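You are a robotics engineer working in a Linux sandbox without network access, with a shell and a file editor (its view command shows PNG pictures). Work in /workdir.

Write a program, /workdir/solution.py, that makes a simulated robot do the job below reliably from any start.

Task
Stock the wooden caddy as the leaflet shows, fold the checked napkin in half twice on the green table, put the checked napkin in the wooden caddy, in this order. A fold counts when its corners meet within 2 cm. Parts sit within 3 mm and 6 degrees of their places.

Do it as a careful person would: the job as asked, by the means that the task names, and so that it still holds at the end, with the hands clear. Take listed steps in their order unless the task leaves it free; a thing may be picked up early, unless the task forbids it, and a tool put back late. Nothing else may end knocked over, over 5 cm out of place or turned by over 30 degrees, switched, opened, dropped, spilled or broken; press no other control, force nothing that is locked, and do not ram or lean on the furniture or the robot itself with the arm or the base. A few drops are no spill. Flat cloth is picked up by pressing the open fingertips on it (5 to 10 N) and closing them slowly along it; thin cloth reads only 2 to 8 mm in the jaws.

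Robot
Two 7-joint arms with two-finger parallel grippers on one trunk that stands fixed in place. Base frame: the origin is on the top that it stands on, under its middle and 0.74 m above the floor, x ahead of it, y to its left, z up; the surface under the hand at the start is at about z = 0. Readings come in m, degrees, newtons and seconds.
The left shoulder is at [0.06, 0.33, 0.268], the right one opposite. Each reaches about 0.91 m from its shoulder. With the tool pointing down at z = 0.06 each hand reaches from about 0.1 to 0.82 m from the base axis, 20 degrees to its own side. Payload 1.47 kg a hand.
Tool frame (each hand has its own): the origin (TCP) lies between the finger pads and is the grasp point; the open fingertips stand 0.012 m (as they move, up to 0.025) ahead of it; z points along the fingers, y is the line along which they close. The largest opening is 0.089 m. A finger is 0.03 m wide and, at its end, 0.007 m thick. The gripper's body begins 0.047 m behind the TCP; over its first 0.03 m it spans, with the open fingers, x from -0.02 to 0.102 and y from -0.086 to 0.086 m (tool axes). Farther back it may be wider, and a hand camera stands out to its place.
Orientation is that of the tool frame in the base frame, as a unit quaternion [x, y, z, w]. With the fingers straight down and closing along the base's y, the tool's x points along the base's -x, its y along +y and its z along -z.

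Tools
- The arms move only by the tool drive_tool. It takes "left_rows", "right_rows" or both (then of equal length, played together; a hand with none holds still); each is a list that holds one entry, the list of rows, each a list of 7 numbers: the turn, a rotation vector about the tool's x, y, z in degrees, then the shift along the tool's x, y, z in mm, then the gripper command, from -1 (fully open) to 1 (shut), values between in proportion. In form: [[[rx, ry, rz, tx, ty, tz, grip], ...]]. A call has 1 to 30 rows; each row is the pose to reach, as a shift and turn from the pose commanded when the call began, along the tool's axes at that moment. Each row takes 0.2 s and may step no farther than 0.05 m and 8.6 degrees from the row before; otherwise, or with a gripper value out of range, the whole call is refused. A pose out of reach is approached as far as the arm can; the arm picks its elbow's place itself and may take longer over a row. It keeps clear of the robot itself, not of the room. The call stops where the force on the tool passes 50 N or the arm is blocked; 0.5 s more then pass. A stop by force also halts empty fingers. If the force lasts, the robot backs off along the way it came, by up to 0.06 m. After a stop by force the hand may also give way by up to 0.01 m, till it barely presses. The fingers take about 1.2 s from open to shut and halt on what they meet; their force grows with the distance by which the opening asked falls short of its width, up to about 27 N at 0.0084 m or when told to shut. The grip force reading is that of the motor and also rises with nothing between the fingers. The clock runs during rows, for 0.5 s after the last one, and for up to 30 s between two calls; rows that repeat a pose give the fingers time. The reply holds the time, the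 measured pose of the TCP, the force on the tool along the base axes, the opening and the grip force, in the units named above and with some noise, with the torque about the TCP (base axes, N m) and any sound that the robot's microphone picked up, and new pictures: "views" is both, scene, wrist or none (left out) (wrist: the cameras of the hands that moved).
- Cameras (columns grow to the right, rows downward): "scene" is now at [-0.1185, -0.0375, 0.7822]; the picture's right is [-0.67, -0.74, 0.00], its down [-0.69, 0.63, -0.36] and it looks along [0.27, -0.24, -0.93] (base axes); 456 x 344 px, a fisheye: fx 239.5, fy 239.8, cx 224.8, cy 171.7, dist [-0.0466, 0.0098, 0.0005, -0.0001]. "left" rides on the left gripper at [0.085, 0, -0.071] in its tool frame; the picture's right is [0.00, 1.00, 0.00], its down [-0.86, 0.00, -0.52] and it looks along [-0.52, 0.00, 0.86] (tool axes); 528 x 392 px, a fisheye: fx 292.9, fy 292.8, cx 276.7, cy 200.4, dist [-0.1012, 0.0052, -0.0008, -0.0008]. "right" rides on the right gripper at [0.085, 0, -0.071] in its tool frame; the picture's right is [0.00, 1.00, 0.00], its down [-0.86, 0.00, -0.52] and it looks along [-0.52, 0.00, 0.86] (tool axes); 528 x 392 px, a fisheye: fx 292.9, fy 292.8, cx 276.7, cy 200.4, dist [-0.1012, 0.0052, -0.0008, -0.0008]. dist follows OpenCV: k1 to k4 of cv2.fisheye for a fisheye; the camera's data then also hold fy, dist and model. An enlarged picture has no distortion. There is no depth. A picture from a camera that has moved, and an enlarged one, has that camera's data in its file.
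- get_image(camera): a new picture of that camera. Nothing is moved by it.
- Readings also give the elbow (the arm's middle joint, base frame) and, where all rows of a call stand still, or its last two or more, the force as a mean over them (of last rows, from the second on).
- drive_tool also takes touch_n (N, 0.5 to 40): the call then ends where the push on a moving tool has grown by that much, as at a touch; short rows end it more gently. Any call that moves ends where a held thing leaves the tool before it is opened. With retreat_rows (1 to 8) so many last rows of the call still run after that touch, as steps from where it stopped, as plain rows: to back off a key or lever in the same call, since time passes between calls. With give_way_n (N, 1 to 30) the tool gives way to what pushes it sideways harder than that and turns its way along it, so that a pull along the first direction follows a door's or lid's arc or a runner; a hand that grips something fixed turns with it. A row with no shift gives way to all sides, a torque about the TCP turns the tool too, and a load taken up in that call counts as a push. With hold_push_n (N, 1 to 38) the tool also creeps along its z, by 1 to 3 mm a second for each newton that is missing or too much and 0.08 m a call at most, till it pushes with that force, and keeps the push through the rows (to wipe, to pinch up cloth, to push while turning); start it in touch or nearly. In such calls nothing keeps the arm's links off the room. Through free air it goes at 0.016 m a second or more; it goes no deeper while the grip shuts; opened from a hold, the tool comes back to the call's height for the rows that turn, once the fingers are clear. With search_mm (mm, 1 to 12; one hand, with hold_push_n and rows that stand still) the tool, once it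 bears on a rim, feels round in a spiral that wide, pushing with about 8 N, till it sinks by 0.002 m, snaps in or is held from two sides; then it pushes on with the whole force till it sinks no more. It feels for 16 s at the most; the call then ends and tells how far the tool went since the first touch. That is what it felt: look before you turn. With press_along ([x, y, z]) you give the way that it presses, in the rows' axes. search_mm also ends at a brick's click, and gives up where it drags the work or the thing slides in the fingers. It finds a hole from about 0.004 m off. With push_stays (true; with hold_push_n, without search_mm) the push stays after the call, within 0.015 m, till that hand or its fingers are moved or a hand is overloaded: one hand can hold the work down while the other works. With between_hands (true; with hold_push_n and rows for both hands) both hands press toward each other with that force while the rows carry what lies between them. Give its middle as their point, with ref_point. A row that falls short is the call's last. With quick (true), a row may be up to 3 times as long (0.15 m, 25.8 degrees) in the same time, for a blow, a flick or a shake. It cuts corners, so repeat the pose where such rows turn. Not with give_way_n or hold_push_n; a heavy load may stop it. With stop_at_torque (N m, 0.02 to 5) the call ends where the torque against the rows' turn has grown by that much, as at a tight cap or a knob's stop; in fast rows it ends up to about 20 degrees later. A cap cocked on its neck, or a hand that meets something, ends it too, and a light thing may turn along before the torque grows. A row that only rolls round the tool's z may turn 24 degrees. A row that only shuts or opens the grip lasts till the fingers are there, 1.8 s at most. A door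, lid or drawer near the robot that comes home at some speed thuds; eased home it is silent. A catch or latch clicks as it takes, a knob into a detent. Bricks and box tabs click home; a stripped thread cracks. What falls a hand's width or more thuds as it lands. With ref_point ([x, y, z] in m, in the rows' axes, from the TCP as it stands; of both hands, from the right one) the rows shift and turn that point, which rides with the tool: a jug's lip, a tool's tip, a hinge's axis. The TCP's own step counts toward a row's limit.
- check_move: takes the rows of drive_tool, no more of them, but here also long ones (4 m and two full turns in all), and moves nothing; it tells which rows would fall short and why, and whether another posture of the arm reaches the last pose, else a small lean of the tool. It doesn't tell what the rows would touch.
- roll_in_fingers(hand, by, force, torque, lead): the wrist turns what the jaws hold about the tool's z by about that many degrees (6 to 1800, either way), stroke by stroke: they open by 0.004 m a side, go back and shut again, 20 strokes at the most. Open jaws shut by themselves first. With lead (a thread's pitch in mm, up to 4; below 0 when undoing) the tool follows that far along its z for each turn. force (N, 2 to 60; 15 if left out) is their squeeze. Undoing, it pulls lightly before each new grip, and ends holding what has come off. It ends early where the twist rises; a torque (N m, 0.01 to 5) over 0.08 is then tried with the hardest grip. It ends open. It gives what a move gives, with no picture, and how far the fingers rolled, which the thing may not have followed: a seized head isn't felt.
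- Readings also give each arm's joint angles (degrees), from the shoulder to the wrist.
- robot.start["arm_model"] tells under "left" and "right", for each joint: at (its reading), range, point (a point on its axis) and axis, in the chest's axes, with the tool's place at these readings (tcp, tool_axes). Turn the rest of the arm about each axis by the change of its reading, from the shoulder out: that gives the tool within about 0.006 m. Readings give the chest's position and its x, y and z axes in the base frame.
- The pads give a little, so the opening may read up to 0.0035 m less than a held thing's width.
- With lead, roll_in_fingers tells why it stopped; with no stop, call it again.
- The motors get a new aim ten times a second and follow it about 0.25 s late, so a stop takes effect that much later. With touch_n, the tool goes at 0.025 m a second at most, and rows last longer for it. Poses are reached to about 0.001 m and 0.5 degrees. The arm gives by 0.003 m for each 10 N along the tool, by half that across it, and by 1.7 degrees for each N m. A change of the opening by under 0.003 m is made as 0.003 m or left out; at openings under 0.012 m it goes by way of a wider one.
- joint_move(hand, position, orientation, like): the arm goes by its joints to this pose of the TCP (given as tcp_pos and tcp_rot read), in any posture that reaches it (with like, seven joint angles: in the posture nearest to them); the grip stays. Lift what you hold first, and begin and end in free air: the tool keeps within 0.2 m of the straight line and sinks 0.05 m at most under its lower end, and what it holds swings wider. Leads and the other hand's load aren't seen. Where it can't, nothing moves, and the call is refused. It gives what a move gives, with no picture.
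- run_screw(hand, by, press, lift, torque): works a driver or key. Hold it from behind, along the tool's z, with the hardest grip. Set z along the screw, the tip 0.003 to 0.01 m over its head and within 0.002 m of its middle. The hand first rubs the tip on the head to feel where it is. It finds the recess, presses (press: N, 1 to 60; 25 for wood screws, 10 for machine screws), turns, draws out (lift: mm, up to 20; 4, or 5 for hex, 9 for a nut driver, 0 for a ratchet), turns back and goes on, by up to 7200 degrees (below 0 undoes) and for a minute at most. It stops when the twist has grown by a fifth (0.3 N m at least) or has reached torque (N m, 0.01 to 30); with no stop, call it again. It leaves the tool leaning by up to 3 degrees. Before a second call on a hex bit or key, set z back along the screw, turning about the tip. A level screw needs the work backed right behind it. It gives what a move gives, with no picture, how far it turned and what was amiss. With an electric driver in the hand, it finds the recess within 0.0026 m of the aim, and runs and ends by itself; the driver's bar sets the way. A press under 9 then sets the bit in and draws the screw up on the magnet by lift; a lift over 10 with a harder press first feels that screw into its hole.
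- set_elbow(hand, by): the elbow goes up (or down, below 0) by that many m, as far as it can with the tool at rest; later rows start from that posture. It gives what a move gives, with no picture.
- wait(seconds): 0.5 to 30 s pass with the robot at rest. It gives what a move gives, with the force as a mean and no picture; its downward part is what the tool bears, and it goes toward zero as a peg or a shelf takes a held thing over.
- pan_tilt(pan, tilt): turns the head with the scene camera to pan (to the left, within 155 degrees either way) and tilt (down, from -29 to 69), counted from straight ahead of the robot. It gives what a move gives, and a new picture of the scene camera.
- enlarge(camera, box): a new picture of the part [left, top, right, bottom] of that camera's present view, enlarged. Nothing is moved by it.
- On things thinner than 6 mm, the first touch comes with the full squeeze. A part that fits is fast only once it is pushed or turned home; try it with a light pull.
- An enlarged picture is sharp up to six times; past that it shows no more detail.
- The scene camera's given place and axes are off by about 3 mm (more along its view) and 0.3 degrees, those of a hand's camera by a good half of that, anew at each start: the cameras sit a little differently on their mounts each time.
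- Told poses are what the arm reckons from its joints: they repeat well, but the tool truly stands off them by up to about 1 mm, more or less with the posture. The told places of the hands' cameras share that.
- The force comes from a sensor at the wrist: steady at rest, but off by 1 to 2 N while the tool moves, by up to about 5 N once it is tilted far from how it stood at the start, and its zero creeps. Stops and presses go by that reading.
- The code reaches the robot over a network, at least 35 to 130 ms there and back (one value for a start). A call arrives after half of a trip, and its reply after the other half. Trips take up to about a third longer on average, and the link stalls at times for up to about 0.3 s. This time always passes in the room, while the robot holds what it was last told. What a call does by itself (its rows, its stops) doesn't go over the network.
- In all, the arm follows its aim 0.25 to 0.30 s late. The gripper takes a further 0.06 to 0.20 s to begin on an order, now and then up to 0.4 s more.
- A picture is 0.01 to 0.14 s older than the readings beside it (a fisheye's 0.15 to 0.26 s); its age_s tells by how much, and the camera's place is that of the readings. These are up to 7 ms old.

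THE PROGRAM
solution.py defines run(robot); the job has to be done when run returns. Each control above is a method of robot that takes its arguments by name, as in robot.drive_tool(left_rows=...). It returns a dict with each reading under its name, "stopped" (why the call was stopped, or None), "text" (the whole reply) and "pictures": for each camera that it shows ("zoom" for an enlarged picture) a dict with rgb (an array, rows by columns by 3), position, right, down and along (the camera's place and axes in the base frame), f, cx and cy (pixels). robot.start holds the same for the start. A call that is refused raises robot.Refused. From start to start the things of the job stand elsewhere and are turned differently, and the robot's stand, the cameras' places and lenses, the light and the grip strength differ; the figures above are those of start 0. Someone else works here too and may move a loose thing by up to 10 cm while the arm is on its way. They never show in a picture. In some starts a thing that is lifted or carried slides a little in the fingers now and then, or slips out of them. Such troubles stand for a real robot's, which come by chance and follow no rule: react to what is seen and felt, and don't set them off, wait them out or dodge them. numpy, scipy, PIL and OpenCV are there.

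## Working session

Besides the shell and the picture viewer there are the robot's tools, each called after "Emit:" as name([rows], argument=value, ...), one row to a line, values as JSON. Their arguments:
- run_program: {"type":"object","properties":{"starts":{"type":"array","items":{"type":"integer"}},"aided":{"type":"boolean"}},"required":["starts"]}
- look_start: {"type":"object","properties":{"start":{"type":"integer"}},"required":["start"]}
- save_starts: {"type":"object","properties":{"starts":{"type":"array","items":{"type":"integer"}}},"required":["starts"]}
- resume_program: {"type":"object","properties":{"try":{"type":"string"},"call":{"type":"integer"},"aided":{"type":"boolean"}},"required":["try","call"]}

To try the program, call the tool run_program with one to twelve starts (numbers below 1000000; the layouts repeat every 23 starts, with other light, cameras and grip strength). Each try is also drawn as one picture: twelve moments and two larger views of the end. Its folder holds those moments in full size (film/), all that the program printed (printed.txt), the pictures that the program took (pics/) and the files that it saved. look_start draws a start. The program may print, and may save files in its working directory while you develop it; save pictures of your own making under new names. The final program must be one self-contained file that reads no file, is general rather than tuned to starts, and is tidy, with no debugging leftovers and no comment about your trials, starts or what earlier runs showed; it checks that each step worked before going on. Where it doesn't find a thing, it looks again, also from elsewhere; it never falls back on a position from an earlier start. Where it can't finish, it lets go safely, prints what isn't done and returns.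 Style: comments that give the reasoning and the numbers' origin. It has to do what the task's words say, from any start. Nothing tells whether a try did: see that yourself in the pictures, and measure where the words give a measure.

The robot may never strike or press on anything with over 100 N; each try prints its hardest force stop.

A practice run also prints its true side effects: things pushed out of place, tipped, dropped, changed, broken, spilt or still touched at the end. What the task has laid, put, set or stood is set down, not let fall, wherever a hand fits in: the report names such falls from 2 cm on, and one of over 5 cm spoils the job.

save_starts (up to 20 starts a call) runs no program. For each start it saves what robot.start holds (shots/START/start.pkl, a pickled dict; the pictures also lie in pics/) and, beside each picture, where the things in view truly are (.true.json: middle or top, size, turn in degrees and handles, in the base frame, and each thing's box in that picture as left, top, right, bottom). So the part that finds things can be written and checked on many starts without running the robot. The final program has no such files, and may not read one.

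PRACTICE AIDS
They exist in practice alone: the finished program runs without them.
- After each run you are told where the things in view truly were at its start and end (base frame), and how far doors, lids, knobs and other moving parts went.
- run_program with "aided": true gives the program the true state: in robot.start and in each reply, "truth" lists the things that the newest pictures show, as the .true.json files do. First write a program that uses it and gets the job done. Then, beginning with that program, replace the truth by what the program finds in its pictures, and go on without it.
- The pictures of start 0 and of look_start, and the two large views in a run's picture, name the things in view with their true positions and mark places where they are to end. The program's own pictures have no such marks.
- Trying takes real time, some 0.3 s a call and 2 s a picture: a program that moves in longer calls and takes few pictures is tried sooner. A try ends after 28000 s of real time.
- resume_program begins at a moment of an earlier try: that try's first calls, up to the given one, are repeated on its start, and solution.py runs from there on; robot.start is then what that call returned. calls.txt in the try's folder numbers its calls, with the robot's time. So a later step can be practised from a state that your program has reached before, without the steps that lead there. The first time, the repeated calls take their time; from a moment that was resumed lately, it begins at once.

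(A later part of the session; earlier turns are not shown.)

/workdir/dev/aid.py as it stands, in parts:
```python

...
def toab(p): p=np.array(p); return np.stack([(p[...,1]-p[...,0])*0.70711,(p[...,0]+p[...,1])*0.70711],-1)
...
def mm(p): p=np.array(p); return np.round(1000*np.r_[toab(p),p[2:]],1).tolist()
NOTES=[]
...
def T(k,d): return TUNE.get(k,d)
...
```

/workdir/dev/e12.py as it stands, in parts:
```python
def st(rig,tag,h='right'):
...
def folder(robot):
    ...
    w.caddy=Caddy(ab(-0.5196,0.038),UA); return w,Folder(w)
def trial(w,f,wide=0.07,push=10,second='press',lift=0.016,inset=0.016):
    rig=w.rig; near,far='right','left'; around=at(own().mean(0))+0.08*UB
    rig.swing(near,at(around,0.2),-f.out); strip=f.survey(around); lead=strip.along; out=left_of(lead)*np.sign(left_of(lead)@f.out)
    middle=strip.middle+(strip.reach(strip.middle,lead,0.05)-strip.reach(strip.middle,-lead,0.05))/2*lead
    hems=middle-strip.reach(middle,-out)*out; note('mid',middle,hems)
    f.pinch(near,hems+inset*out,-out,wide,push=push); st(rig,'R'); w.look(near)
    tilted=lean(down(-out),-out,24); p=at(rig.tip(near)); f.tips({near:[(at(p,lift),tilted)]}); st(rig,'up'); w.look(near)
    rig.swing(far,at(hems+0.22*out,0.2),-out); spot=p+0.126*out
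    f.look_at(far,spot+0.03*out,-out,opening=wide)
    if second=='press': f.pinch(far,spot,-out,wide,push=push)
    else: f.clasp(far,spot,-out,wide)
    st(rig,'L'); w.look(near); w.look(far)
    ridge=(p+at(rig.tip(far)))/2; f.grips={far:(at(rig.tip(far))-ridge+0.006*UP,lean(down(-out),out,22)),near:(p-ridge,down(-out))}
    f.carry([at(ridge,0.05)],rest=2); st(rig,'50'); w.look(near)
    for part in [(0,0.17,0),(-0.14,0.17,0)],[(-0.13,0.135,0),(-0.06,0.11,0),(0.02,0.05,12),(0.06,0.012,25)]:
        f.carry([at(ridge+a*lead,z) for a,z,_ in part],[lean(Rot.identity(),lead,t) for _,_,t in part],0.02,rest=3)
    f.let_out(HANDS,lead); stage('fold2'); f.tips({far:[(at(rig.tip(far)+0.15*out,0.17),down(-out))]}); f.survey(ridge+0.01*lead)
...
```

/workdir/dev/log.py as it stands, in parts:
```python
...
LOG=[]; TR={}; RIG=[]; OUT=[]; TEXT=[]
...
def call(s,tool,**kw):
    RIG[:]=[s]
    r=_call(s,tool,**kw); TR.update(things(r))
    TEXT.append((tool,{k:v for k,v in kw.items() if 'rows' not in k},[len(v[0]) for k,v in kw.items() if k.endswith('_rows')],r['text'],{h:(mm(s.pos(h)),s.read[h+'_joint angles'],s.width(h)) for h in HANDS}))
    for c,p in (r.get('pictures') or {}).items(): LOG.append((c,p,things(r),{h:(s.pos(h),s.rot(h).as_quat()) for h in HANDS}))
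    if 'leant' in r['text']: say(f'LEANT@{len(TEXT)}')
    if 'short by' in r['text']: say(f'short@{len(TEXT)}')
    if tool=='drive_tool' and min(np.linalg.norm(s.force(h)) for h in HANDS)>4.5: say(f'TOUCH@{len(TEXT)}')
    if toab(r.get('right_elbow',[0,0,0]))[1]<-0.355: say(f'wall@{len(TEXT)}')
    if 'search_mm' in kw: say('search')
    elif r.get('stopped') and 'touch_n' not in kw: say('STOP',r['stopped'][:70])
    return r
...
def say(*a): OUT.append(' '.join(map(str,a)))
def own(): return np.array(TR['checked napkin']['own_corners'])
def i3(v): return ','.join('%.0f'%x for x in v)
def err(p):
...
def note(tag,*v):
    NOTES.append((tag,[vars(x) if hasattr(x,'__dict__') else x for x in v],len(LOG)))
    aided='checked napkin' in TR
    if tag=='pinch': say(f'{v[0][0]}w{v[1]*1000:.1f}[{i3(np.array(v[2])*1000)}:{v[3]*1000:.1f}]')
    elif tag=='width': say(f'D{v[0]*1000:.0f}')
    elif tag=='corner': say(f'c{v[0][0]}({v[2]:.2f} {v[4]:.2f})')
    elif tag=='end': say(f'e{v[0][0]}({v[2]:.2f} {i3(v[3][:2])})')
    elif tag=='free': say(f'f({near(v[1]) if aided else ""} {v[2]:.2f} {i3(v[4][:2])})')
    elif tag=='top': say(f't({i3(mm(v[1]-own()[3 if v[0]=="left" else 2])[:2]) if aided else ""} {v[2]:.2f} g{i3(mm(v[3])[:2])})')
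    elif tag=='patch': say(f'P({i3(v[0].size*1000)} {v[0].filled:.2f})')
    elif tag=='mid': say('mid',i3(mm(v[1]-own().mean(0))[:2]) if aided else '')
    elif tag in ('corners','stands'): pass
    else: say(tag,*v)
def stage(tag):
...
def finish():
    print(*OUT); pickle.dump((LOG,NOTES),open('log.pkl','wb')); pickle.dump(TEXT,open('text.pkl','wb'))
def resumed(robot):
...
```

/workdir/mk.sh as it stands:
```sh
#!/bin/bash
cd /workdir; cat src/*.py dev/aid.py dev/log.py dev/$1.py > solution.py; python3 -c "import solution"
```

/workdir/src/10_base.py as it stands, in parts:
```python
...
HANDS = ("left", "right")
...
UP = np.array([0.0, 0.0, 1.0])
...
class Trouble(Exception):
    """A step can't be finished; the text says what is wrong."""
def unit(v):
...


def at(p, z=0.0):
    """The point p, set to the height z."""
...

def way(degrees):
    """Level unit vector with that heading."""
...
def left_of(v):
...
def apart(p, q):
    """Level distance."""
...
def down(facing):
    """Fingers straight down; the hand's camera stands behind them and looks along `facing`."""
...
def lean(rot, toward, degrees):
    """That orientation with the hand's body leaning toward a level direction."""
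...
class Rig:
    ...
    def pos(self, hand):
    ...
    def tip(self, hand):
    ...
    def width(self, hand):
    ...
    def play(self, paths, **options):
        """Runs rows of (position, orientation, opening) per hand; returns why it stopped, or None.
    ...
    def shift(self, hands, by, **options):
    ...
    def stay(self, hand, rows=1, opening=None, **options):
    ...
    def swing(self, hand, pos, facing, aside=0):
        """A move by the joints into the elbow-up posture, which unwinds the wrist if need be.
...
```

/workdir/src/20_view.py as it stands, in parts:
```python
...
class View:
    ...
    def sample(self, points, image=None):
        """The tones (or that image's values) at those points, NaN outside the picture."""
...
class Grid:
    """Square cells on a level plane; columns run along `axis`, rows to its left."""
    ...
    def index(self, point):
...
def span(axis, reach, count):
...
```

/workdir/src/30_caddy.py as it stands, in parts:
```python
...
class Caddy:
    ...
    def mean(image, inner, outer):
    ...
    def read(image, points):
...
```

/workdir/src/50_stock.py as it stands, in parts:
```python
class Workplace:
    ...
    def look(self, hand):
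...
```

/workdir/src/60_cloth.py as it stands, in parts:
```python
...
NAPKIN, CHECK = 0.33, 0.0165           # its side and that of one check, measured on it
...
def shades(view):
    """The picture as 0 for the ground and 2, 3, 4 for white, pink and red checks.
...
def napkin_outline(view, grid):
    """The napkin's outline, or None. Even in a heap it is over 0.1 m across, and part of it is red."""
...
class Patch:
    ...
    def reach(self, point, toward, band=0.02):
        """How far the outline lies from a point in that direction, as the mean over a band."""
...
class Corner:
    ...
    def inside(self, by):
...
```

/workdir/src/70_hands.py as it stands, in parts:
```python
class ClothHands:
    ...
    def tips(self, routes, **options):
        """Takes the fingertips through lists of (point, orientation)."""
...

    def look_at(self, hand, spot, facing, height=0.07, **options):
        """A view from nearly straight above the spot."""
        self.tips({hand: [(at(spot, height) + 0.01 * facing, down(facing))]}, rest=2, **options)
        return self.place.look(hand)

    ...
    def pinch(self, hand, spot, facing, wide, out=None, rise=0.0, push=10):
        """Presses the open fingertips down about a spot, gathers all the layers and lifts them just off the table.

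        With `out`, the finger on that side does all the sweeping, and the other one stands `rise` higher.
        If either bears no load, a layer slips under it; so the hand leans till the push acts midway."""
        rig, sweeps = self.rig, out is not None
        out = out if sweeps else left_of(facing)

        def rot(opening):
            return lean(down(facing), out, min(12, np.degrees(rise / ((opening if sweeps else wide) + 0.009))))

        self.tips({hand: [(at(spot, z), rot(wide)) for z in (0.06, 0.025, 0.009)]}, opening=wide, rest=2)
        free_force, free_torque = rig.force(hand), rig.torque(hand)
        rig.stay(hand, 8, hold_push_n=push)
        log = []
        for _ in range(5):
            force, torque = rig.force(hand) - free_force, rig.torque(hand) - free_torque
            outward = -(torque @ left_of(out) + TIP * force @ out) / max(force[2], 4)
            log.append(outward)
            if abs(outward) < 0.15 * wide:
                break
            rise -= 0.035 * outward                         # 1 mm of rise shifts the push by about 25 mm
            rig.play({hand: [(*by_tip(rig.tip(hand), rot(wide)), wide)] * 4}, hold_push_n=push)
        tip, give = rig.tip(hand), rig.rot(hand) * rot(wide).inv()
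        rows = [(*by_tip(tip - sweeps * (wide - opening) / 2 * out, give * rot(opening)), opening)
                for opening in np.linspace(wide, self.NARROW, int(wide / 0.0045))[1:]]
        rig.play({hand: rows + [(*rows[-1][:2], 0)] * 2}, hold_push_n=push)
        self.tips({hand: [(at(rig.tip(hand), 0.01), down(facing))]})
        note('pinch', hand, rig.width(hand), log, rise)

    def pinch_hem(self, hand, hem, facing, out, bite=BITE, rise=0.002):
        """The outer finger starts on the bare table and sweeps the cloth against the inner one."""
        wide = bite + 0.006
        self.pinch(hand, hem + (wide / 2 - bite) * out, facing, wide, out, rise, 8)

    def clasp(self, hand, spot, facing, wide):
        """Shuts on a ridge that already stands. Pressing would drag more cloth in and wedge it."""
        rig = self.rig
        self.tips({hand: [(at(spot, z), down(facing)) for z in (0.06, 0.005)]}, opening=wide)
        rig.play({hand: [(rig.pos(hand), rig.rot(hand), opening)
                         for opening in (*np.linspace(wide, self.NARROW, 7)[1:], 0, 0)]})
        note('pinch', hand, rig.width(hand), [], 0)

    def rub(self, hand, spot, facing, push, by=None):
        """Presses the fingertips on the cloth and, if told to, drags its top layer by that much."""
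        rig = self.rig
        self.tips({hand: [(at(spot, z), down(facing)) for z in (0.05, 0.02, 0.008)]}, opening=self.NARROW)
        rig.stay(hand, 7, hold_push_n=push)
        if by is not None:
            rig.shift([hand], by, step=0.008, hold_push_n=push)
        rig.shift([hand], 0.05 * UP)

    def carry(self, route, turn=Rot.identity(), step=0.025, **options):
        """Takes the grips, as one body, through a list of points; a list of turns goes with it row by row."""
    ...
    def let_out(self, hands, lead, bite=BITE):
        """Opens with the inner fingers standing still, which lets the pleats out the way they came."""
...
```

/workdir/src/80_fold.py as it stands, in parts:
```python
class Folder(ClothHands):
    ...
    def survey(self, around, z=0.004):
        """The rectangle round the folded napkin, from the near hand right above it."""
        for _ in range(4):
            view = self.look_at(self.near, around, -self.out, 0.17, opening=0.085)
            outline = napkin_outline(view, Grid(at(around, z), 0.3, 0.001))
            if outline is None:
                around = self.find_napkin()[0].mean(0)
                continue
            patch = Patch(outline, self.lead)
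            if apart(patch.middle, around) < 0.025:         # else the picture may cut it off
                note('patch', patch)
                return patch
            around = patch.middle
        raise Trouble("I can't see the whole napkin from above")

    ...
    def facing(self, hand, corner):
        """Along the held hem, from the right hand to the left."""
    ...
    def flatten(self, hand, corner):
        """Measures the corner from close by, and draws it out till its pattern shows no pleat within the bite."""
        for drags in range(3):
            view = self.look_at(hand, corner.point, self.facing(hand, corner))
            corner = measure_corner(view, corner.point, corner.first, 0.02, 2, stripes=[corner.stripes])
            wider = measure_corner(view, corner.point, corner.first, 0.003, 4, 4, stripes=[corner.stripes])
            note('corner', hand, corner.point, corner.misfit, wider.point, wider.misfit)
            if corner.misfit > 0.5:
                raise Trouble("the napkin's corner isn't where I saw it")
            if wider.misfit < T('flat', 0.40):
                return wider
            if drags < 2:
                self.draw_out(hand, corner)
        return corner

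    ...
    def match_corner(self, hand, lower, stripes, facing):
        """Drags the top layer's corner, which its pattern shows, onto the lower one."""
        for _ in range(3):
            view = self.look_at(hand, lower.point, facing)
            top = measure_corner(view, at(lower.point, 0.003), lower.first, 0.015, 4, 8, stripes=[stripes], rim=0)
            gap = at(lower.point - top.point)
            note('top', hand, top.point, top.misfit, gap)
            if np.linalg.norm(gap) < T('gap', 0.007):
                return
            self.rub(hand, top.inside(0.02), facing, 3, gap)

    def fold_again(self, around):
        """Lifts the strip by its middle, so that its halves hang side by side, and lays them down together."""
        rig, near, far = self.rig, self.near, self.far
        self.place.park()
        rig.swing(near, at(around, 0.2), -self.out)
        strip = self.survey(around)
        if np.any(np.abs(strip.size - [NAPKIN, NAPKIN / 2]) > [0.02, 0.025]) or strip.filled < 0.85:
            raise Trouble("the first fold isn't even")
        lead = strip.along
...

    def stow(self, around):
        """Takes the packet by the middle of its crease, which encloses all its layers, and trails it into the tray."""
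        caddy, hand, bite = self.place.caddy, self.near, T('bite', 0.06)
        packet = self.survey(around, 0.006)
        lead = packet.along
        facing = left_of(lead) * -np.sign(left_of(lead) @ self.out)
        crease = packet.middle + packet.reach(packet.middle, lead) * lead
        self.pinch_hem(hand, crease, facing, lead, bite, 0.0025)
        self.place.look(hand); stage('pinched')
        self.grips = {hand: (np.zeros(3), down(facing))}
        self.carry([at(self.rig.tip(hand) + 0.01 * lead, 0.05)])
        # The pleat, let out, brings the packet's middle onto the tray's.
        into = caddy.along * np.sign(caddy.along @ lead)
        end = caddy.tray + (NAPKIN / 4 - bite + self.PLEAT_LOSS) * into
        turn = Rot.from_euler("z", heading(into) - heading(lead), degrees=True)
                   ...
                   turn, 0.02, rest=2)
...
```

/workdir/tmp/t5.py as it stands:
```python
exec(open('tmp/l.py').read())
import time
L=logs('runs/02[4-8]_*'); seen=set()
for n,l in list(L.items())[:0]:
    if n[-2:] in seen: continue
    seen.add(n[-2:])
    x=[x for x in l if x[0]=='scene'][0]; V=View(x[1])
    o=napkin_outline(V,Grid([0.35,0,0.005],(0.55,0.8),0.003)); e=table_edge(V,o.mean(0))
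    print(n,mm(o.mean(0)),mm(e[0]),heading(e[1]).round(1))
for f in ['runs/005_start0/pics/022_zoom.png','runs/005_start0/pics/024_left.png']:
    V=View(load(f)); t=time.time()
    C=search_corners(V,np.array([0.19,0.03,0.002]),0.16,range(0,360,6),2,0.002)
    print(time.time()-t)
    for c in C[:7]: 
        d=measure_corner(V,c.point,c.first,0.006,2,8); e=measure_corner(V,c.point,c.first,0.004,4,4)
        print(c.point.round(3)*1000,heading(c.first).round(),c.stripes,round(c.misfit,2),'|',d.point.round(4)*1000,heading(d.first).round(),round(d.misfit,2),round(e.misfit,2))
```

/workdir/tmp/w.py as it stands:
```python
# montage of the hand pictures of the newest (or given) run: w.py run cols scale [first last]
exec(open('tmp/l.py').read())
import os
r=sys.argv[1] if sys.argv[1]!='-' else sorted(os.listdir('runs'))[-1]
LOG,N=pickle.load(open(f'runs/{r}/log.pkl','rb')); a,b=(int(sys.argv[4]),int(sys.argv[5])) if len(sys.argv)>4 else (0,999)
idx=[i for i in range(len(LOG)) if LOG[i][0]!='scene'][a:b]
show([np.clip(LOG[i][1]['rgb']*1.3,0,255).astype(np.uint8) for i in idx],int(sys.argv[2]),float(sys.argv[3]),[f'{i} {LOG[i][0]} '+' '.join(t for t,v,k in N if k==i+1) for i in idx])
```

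View /workdir/tmp/a.png

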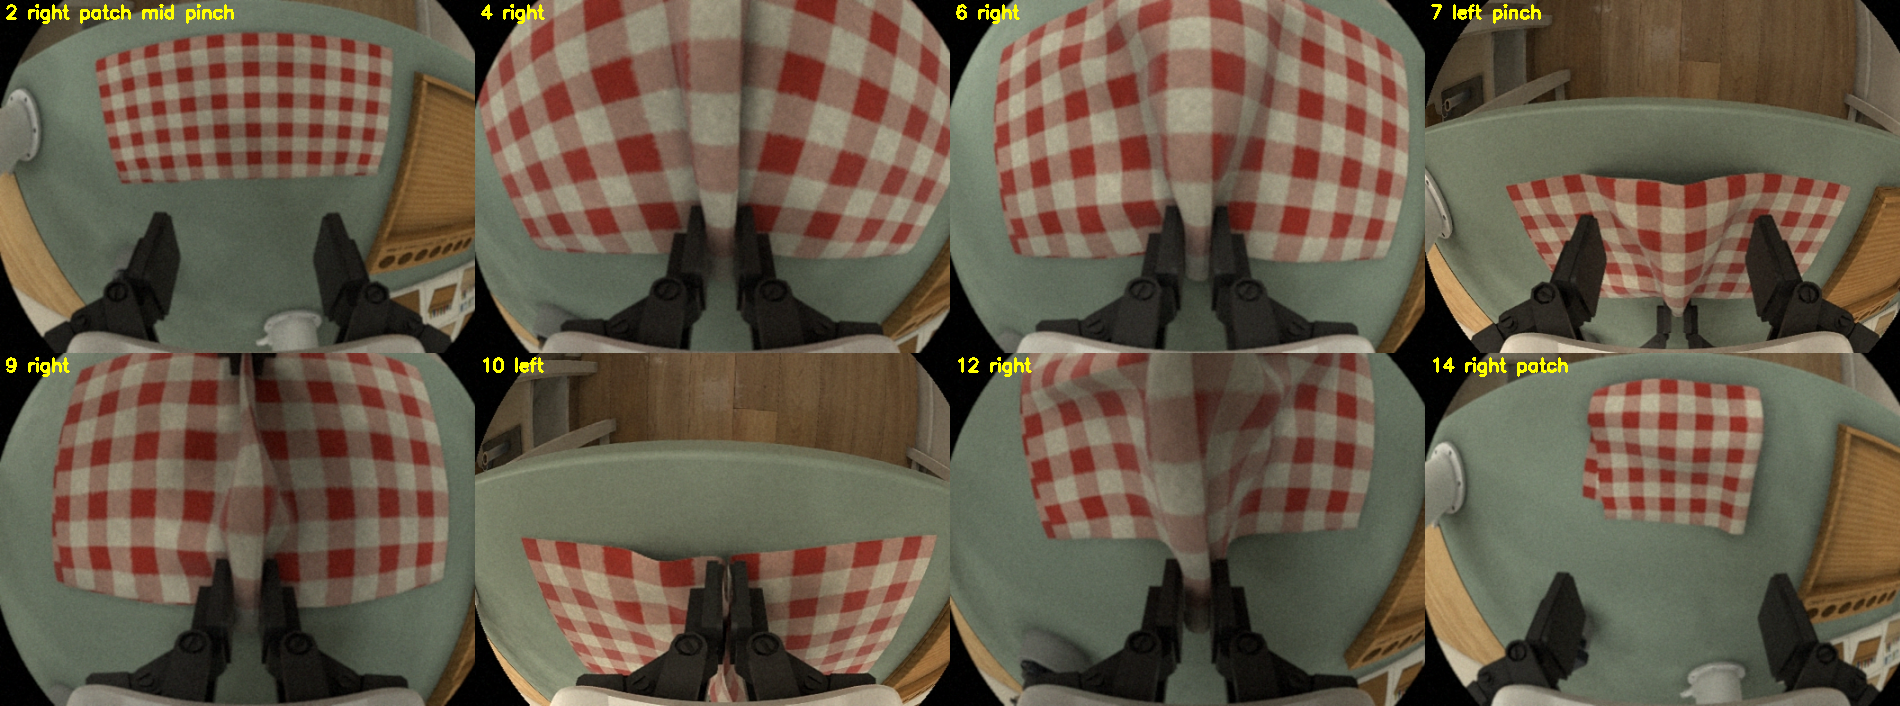

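```bash
cd /workdir && python3 - <<'EOF'
s=open('src/60_cloth.py').read()
s+='''

def nearest_line(view, spot, along, reach=2 * CHECK):
    """The border between two stripes that is nearest to the spot, going `along`."""
    steps = np.arange(-reach, reach, 0.0005)
    shade = view.sample(spot + steps[:, None, None] * along + span(left_of(along), CHECK / 2, 7), shades(view))
    wave = np.nan_to_num(shade - np.nanmean(shade)).sum(1) @ np.exp(1j * np.pi * steps / CHECK)
    return spot + ((np.angle(wave) / np.pi) % 1 - 0.5) * CHECK * along
'''
open('src/60_cloth.py','w').write(s)
s=open('src/80_fold.py').read()
s=s.replace("                note('patch', patch)\n                return patch","                note('patch', patch)\n                self.view = view\n                return patch")
open('src/80_fold.py','w').write(s)
s=open('dev/e12.py').read()
s=s[:s.index('def trial')]+'''
def trial(w,f,wide=0.07,push=10,lift=0.016,inset=0.016,re=0.045,wide2=0.07,off=0):
    rig=w.rig; near,far='right','left'; around=at(own().mean(0))+0.08*UB
    rig.swing(near,at(around,0.2),-f.out); strip=f.survey(around); lead=strip.along; out=left_of(lead)*np.sign(left_of(lead)@f.out)
    hems=strip.middle-strip.reach(strip.middle,-out)*out
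    line=at(nearest_line(f.view,at(hems+0.025*out,0.003),lead)); note('mid',0,line-0.025*out)
    line2=at(nearest_line(f.view,at(hems+0.125*out,0.008),lead)); say(i3(mm(line2-line)[:2]))
    C=own(); err=(C[2]+C[3])/2-line; err=(err@lead+off)*lead; line=line+err; line2=line2+err
    out=unit(line2-line); lead=left_of(out)*np.sign(left_of(out)@lead)
    f.pinch(near,line+(inset-0.025)*out,-out,wide,push=push); st(rig,'R')
    p=at(rig.tip(near)); f.tips({near:[(at(p,lift),lean(down(-out),-out,24))]}); w.look(near)
    rig.swing(far,at(hems+0.22*out,0.2),-out); spot=p+0.126*out
    f.look_at(far,spot+0.03*out,-out,opening=wide2)
    f.pinch(far,spot,-out,wide2,push=push); st(rig,'L'); w.look(far)
    q=at(rig.tip(far)); tilted=lean(down(-out),out,22); f.tips({far:[(at(q,0.016),tilted)],near:[(at(p,0.005),down(-out))]})
    if re:
        rig.stay(near,3,opening=re); w.look(near)
        rig.play({near:[(rig.pos(near),rig.rot(near),o) for o in (*np.linspace(re,0.013,5)[1:],0,0)]}); say('W%.1f'%(1000*rig.width(near))); st(rig,'C')
    w.look(near)
    ridge=(p+q)/2; f.grips={far:(q-ridge+0.006*UP,tilted),near:(p-ridge,down(-out))}
    f.carry([at(ridge,0.05)],rest=2); st(rig,'50'); w.look(near)
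    for part in [(0,0.17,0),(-0.14,0.17,0)],[(-0.13,0.135,0),(-0.06,0.11,0),(0.02,0.05,12),(0.06,0.012,25)]:
        f.carry([at(ridge+a*lead,z) for a,z,_ in part],[lean(Rot.identity(),lead,t) for _,_,t in part],0.02,rest=3)
    f.let_out(HANDS,lead); stage('fold2'); f.tips({far:[(at(rig.tip(far)+0.15*out,0.17),down(-out))]}); f.survey(ridge+0.01*lead)
'''+s[s.index('def run'):]
open('dev/e12.py','w').write(s)
EOF
./mk.sh e12
```

```text
(no output)
```

Emit:
resume_program(try="053_start49", call=92, aided=true)

```text
start 49: the program ran to its end; ended at 221 s after 46 calls; force stops 0; side effects: none; picture: runs/055_start49/film.png
truly, at the start (base frame, m): white shaker middle [0.717, -0.297, 0.048], turned 135.0 degrees; black shaker middle [0.674, -0.419, 0.048], turned 135.0 degrees; red sauce bottle middle [0.552, -0.462, 0.055], turned 135.0 degrees; green sauce bottle middle [0.729, -0.364, 0.055], turned 135.0 degrees; orange sauce bottle middle [0.607, -0.407, 0.055], turned 135.0 degrees; ranch bottle middle [0.662, -0.352, 0.055], turned 135.0 degrees; lime juice bottle middle [0.619, -0.474, 0.055], turned 135.0 degrees; checked napkin middle [0.194, 0.027, 0.014], its own corners [[0.247, 0.031, 0.001], [0.231, -0.055, 0.004], [0.12, -0.092, 0.001], [0.168, 0.155, 0.001]], 35% lying open; green table top [0.214, -0.26, 0.0], turned 135.0 degrees; wooden caddy top [0.508, -0.227, 0.006], turned 135.0 degrees; table caddy leaflet middle [0.335, -0.607, 0.133], turned 139.0 degrees; wooden caddy middle [0.486, -0.249, 0.015], turned 135.0 degrees; bottle board middle [0.654, -0.399, 0.004], turned 135.0 degrees
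truly, at the end (base frame, m): black shaker middle [0.674, -0.419, 0.048], turned 135.0 degrees; red sauce bottle middle [0.552, -0.462, 0.055], turned 135.0 degrees; orange sauce bottle middle [0.607, -0.407, 0.055], turned 135.0 degrees; ranch bottle middle [0.662, -0.352, 0.055], turned 135.0 degrees; lime juice bottle middle [0.619, -0.474, 0.055], turned 135.0 degrees; checked napkin middle [0.324, 0.046, 0.008], its own corners [[0.201, 0.059, 0.001], [0.224, 0.069, 0.002], [0.236, 0.07, 0.001], [0.207, 0.037, 0.001]], 25% lying open; green table top [0.214, -0.26, 0.0], turned 135.0 degrees; wooden caddy top [0.508, -0.227, 0.006], turned 135.0 degrees; wooden caddy middle [0.486, -0.249, 0.015], turned 135.0 degrees
P(341,170 0.95) mid 2,1 4,100 rw2.7[-2:0.0] 
 R 121,128,-127,-128 b -44,-47,-35,-37 lw2.4[-15,-18,-4:1.2] 
 L 125,135,-125,-127 b -23,-24,-16,-17 W3.2 
 C 115,131,-133,-135 b -18,-18,8,6 
 50 94,110,-114,-115 b -19,-19,17,15 
 fold2@43 -8,9 -11,-35 9,-23 M44 | P(185,171 0.90)
```

```bash
cd /workdir && python3 tmp/w.py - 4 0.8
```

```text
(no output)
```

View /workdir/tmp/a.png

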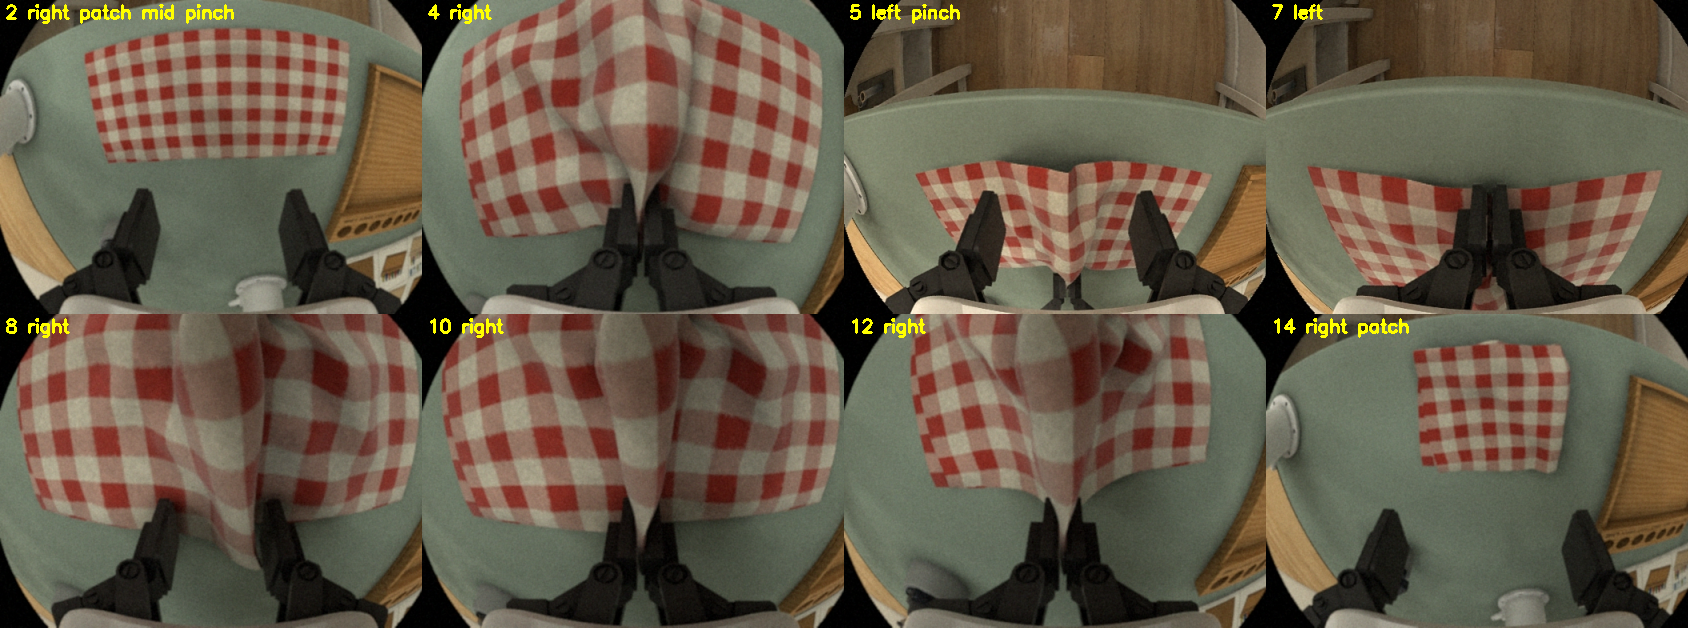

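```bash
cd /workdir && for r in 053_start49 053_start50 054_start49 055_start49; do echo $r; ls -l --time-style=+%T runs/$r runs/$r/pics | awk '{print $6,$7}' | sort | sed -n '1,40p' | grep -v json | awk 'NR%4==1' | tr '\n' ';'; echo; done; ps aux --sort=-%cpu | head -5
```

```text
053_start49
 ; ;00:00:00 005_scene.png;00:00:00 019_scene.png;00:00:00 028_zoom.png;00:00:00 050_left.png;
053_start50
 ; ;00:00:00 005_scene.png;00:00:00 019_scene.png;00:00:00 028_zoom.png;00:00:00 050_left.png;
054_start49
 ; ;00:00:00 121_scene.png;00:00:00 133_scene.png;00:00:00 147_right.png;00:00:00 157_scene.png;
055_start49
 ; ;00:00:00 122_scene.png;00:00:00 136_left.png;00:00:00 152_scene.png;00:00:00 162_scene.png;
USER       PID %CPU %MEM    VSZ   RSS TTY      STAT START   TIME COMMAND
root      2098  0.3  0.0      0     0 ?        I    08:08   1:09 [kdamond.0]
root         1  0.3  0.3  65820 13284 ?        S<Ll 06:54   1:21 /process_api --firecracker-init --addr 0.0.0.0:2024 --max-ws-buffer-size 32768 --block-local-connections --log-vsock-port 5002 --control-vsock-port 5001 --listen-vsock-port 2024 --tcp-readiness-only --auth-required
root      5650  0.0  0.0      0     0 ?        I    10:38   0:00 [kworker/0:1-events]
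```

```bash
cd /workdir && python3 - <<'EOF'
s=open('src/70_hands.py').read()
s=s.replace('''    def clasp(self''','''    def smooth(self, hand, wide, push=10):
        """Undoes a pinch: the fingertips press again and spread the cloth as they part."""
        rig = self.rig
        rig.stay(hand, 6, hold_push_n=push)
        rig.stay(hand, 2, opening=0.02)
        rig.play({hand: [(rig.pos(hand), rig.rot(hand), opening) for opening in [*np.linspace(0.02, wide, 12), wide]]},
                 hold_push_n=push)
        rig.shift([hand], 0.04 * UP)

    def clasp(self''')
open('src/70_hands.py','w').write(s)
s=open('dev/e12.py').read()
head=s[:s.index('def trial')]
open('dev/res.py','w').write(head)
open('dev/e13.py','w').write(head+'''
import time
def run(robot):
    t0=time.time(); w,f=folder(robot); rig=w.rig; h='right'
    try:
        rig.swing(h,at(own().mean(0),0.2),-f.out)
        for wide,push,off in VAR:
            rig.call('get_image',camera='scene'); C=own()*[1,1,0]; lead=unit(C[2]-C[3]); out=-left_of(lead)*-np.sign(left_of(lead)@UB)
            say(f'\\n{wide} {push} {off}: L{1000*apart(C[2],C[3]):.0f},{1000*apart(C[0],C[1]):.0f}')
            f.pinch(h,(C[2]+C[3])/2+0.016*out+off*0.001*lead,-out,wide/1000,push=push)
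            rig.call('get_image',camera='scene'); C=own(); say(i3([1000*apart(C[k],rig.tip(h)) for k in (3,0,2,1)]))
            f.smooth(h,min(0.088,wide/1000+0.008),push)
        f.survey(at(own().mean(0))+0.08*UB)
    except Trouble as e: say('TROUBLE',e)
    except Exception: say(traceback.format_exc()[-300:])
    say('real',round(time.time()-t0)); finish()
VAR=[(70,12,2),(70,12,-2),(70,12,-4),(60,12,0),(60,12,3),(60,12,-3),(80,12,3),(80,12,-3),(88,12,3),(88,12,-3)]
''')
EOF
./mk.sh e13
```

```text
(no output)
```

Emit:
resume_program(try="053_start49", call=92, aided=true)

```text
start 49: the program ran to its end; ended at 454 s after 94 calls; force stops 0; side effects: napkin is still touched; picture: runs/056_start49/film.png
truly, at the start (base frame, m): white shaker middle [0.717, -0.297, 0.048], turned 135.0 degrees; black shaker middle [0.674, -0.419, 0.048], turned 135.0 degrees; red sauce bottle middle [0.552, -0.462, 0.055], turned 135.0 degrees; green sauce bottle middle [0.729, -0.364, 0.055], turned 135.0 degrees; orange sauce bottle middle [0.607, -0.407, 0.055], turned 135.0 degrees; ranch bottle middle [0.662, -0.352, 0.055], turned 135.0 degrees; lime juice bottle middle [0.619, -0.474, 0.055], turned 135.0 degrees; checked napkin middle [0.194, 0.027, 0.014], its own corners [[0.247, 0.031, 0.001], [0.231, -0.055, 0.004], [0.12, -0.092, 0.001], [0.168, 0.155, 0.001]], 35% lying open; green table top [0.214, -0.26, 0.0], turned 135.0 degrees; wooden caddy top [0.508, -0.227, 0.006], turned 135.0 degrees; table caddy leaflet middle [0.335, -0.607, 0.133], turned 139.0 degrees; wooden caddy middle [0.486, -0.249, 0.015], turned 135.0 degrees; bottle board middle [0.654, -0.399, 0.004], turned 135.0 degrees
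truly, at the end (base frame, m): white shaker middle [0.717, -0.297, 0.048], turned 135.0 degrees; checked napkin middle [0.319, 0.056, 0.006], its own corners [[0.181, 0.046, 0.001], [0.295, -0.068, 0.001], [0.29, -0.063, 0.001], [0.196, 0.035, 0.001]], 40% lying open; green table top [0.214, -0.26, 0.0], turned 135.0 degrees; wooden caddy middle [0.486, -0.249, 0.015], turned 135.0 degrees; soup bowl middle [0.368, 0.679, 0.194], turned -135.0 degrees

70 12 2: L330,331 rw3.2[7:0.0] 130,136,132,134 STOP stopped in row 2 (right hand): the held thing left the tool; the comma 
70 12 -2: L311,319 rw2.7[4:0.0] 124,133,130,133 STOP stopped in row 2 (right hand): the held thing left the tool; the comma 
70 12 -4: L296,304 rw2.7[-2:0.0] 108,124,127,131 STOP stopped in row 2 (right hand): the held thing left the tool; the comma 
60 12 0: L290,301 rw3.2[1:0.0] 126,142,115,123 
60 12 3: L278,297 rw3.2[-8:0.0] 113,129,110,120 
60 12 -3: L264,288 rw2.4[-8:0.0] 103,120,109,121 
80 12 3: L233,262 rw1.9[7:0.0] 70,94,79,89 
80 12 -3: L231,255 rw2.7[-3:0.0] 73,91,81,84 STOP stopped in row 2 (right hand): the held thing left the tool; the comma 
88 12 3: L228,252 STOP stopped in row 2 (right hand): the held thing left the tool; the comma TROUBLE stopped in row 2 (right hand): the held thing left the tool; the commanded pose is now the measured one real 1425
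```

```bash
cd /workdir && python3 tmp/p.py 053 5 0.7 30-57
```

```text
(no output)
```

View /workdir/tmp/a.png

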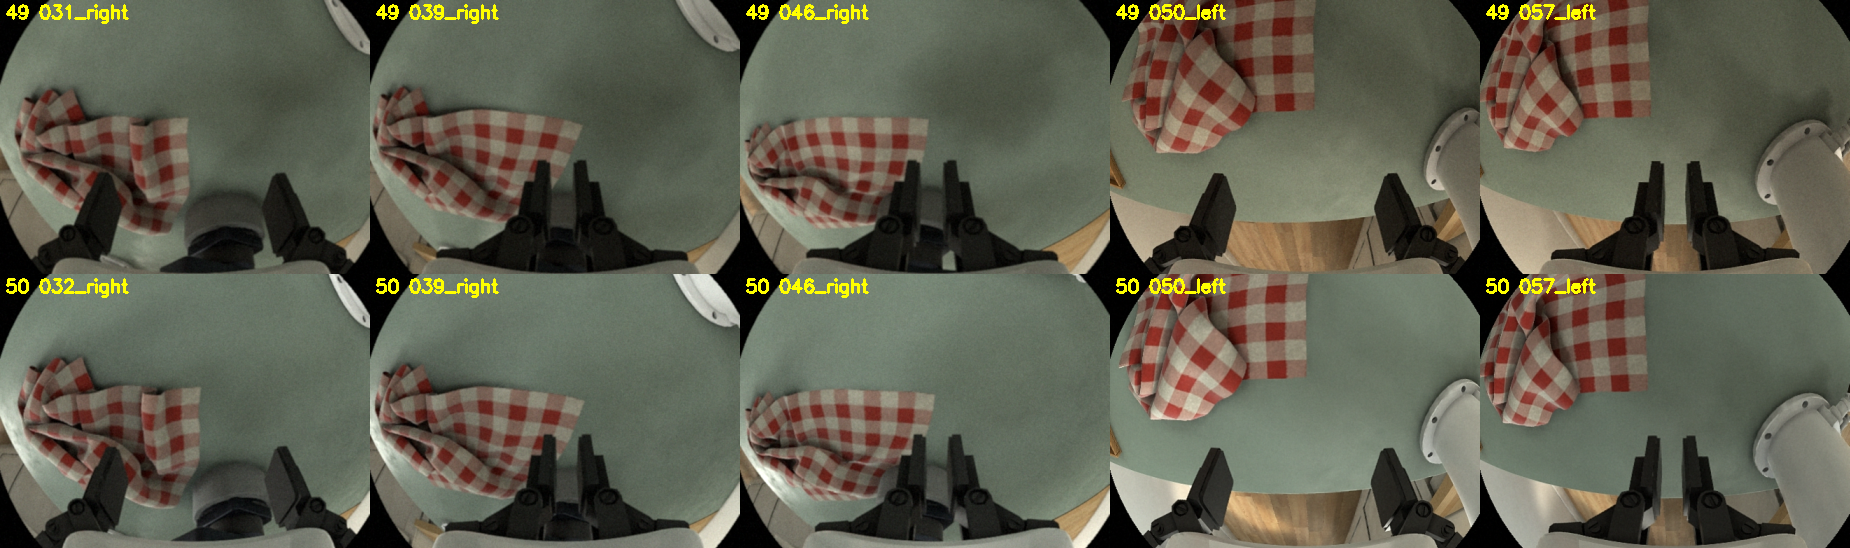

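```bash
cd /workdir && python3 - <<'EOF'
s=open('src/70_hands.py').read()
a=s.index('    def smooth('); b=s.index('    def rub(')
s=s[:a]+s[b:]
s=s.replace('''    def look_at(self, hand, spot, facing, height=0.07, **options):
        """A view from nearly straight above the spot."""
        self.tips({hand: [(at(spot, height) + 0.01 * facing, down(facing))]}, rest=2, **options)''','''    def look_at(self, hand, spot, facing, height=0.07):
        """A view from nearly straight above the spot, with the fingers out of the way."""
        self.tips({hand: [(at(spot, height) + 0.01 * facing, down(facing))]}, rest=2, opening=0.08)''')
s=s.replace('''            if abs(outward) < 0.15 * wide:
                break
            rise -= 0.035 * outward                         # 1 mm of rise shifts the push by about 25 mm''','''            if abs(outward) < 0.2 * wide:
                break
            rise -= 0.03 * outward                          # 1 mm of rise shifts the push by about 30 mm''')
s=s.replace("bite=BITE, rise=0.002","bite=BITE, rise=0.0013")
open('src/70_hands.py','w').write(s)

s=open('src/80_fold.py').read()
s=s.replace("view = self.look_at(self.near, around, -self.out, 0.17, opening=0.085)","view = self.look_at(self.near, around, -self.out, 0.17)")
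s=s.replace("                self.view = view\n","")
s=s.replace("view = self.look_at(hand, corner.point, self.facing(hand, corner))","view = self.look_at(hand, corner.inside(CHECK), self.facing(hand, corner))")
s=s.replace("view = self.look_at(hand, lower.point, facing)","view = self.look_at(hand, lower.inside(CHECK), facing)")
a=s.index('    def fold_again('); b=s.index('    def stow(')
s=s[:a]+'''    def middle_line(self, hand, spot, lead, out):
        """The stripes' border nearest to the spot, seen from close by."""
        return at(nearest_line(self.look_at(hand, spot, -out), at(spot, 0.004), lead))

    def halves(self, ridge, lead, out):
        """From the ridge to the ends of the strip: [open side, spine] by [ahead, behind]."""
        outline = napkin_outline(self.place.look(self.near), Grid(at(ridge, 0.003), 0.22, 0.001))
        if outline is None:
            raise Trouble("the napkin is gone from under the hands")
        far = [[abs((outline[np.argmax(outline @ (end * lead + 0.6 * edge * out))] - ridge) @ lead) for end in (1, -1)]
               for edge in (-1, 1)]
        note('halves', far)
        return np.array(far)

    def fold_again(self, around):
        """Lifts the strip by its middle, so that its halves hang side by side, and lays them down together."""
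        rig, near, far = self.rig, self.near, self.far
        self.tips({far: [(at(rig.tip(far), 0.14), rig.rot(far)),
                         (at(around + 0.26 * self.out - 0.06 * self.lead, 0.17), down(-self.lead))],
                   near: [(at(rig.tip(near), 0.14), rig.rot(near)), (at(around, 0.17), down(-self.out))]})
        rig.swing(far, at(around + 0.24 * self.out, 0.2), -self.out)
        strip = self.survey(around)
        if np.any(np.abs(strip.size - [NAPKIN, NAPKIN / 2]) > [0.02, 0.025]) or strip.filled < 0.85:
            raise Trouble("the first fold isn't even")
        lead = strip.along
        out = left_of(lead) * np.sign(left_of(lead) @ self.out)
        hems = strip.middle - strip.reach(strip.middle, -out) * out
        spot = self.middle_line(near, hems + 0.016 * out, lead, out)
        note('mid', 0, spot - 0.016 * out)
        # Narrower than 7 cm, a pinch on top of the cloth gathers only the upper layer.
        self.pinch(near, spot, -out, 0.07, push=12)
        # Each hand in turn leans away, to make room for the near one's camera.
        spot = at(rig.tip(near))
        self.tips({near: [(at(spot, 0.016), lean(down(-out), -out, 24))]}, rest=2)
        self.halves(spot, lead, out); stage('clasped')
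        spine = spot + 0.126 * out
        self.look_at(far, spine + 0.03 * out, -out)
        self.pinch(far, spine, -out, 0.07, rise=T('rise2', 0.0), push=12)
        self.place.look(far)
        spine = at(rig.tip(far))
        ridge = (spot + spine) / 2
        self.halves(ridge, lead, out); stage('clasped')
        self.grips = {far: (spine - ridge + 0.006 * UP, lean(down(-out), out, 22)), near: (spot - ridge, down(-out))}
        self.carry([at(ridge, 0.05)], rest=2)
        self.place.look(near); stage('lifted')
        # Free of the table at 0.17 m, it is set down trailing and drawn flat; the hands tip forward with the crease.
        path = [(0, 0.17, 0), (-0.14, 0.17, 0)], [(-0.13, 0.135, 0), (-0.06, 0.11, 0), (0.02, 0.05, 12), (0.06, 0.012, 25)]
        for part in path:
            self.carry([at(ridge + ahead * lead, z) for ahead, z, _ in part],
                       [lean(Rot.identity(), lead, tip) for _, _, tip in part], 0.02, rest=2)
        self.let_out(HANDS, lead)
        stage('fold2')
        self.tips({far: [(at(rig.tip(far) + 0.15 * out, 0.17), down(-out))]})
        return ridge + 0.01 * lead

'''+s[b:]
s=s.replace("T('gap', 0.007)","T('gap', 0.012)")
open('src/80_fold.py','w').write(s)

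s=open('dev/log.py').read()
s=s.replace("    if toab(r.get('right_elbow',[0,0,0]))[1]<-0.355: say(f'wall@{len(TEXT)}')","    ELB.append((toab(r.get('right_elbow',[0,0,0]))[1],len(TEXT)))")
s=s.replace("LOG=[];","import time; T0=time.time(); ELB=[]; LOG=[];")
s=s.replace("    print(*OUT);","    print(*OUT,'elb%.0f@%d'%(1000*min(ELB)[0],min(ELB)[1]),'real',round(time.time()-T0));")
s=s.replace("    elif tag=='patch':","    elif tag=='halves': say('H',i3(np.ravel(v[0])*1000))\n    elif tag=='patch':")
s=s.replace("mm(v[1]-own().mean(0))[:2]","mm(v[1]-own()[2:].mean(0))[:2]")
open('dev/log.py','w').write(s)
EOF
./mk.sh e4
```

```text
(no output)
```

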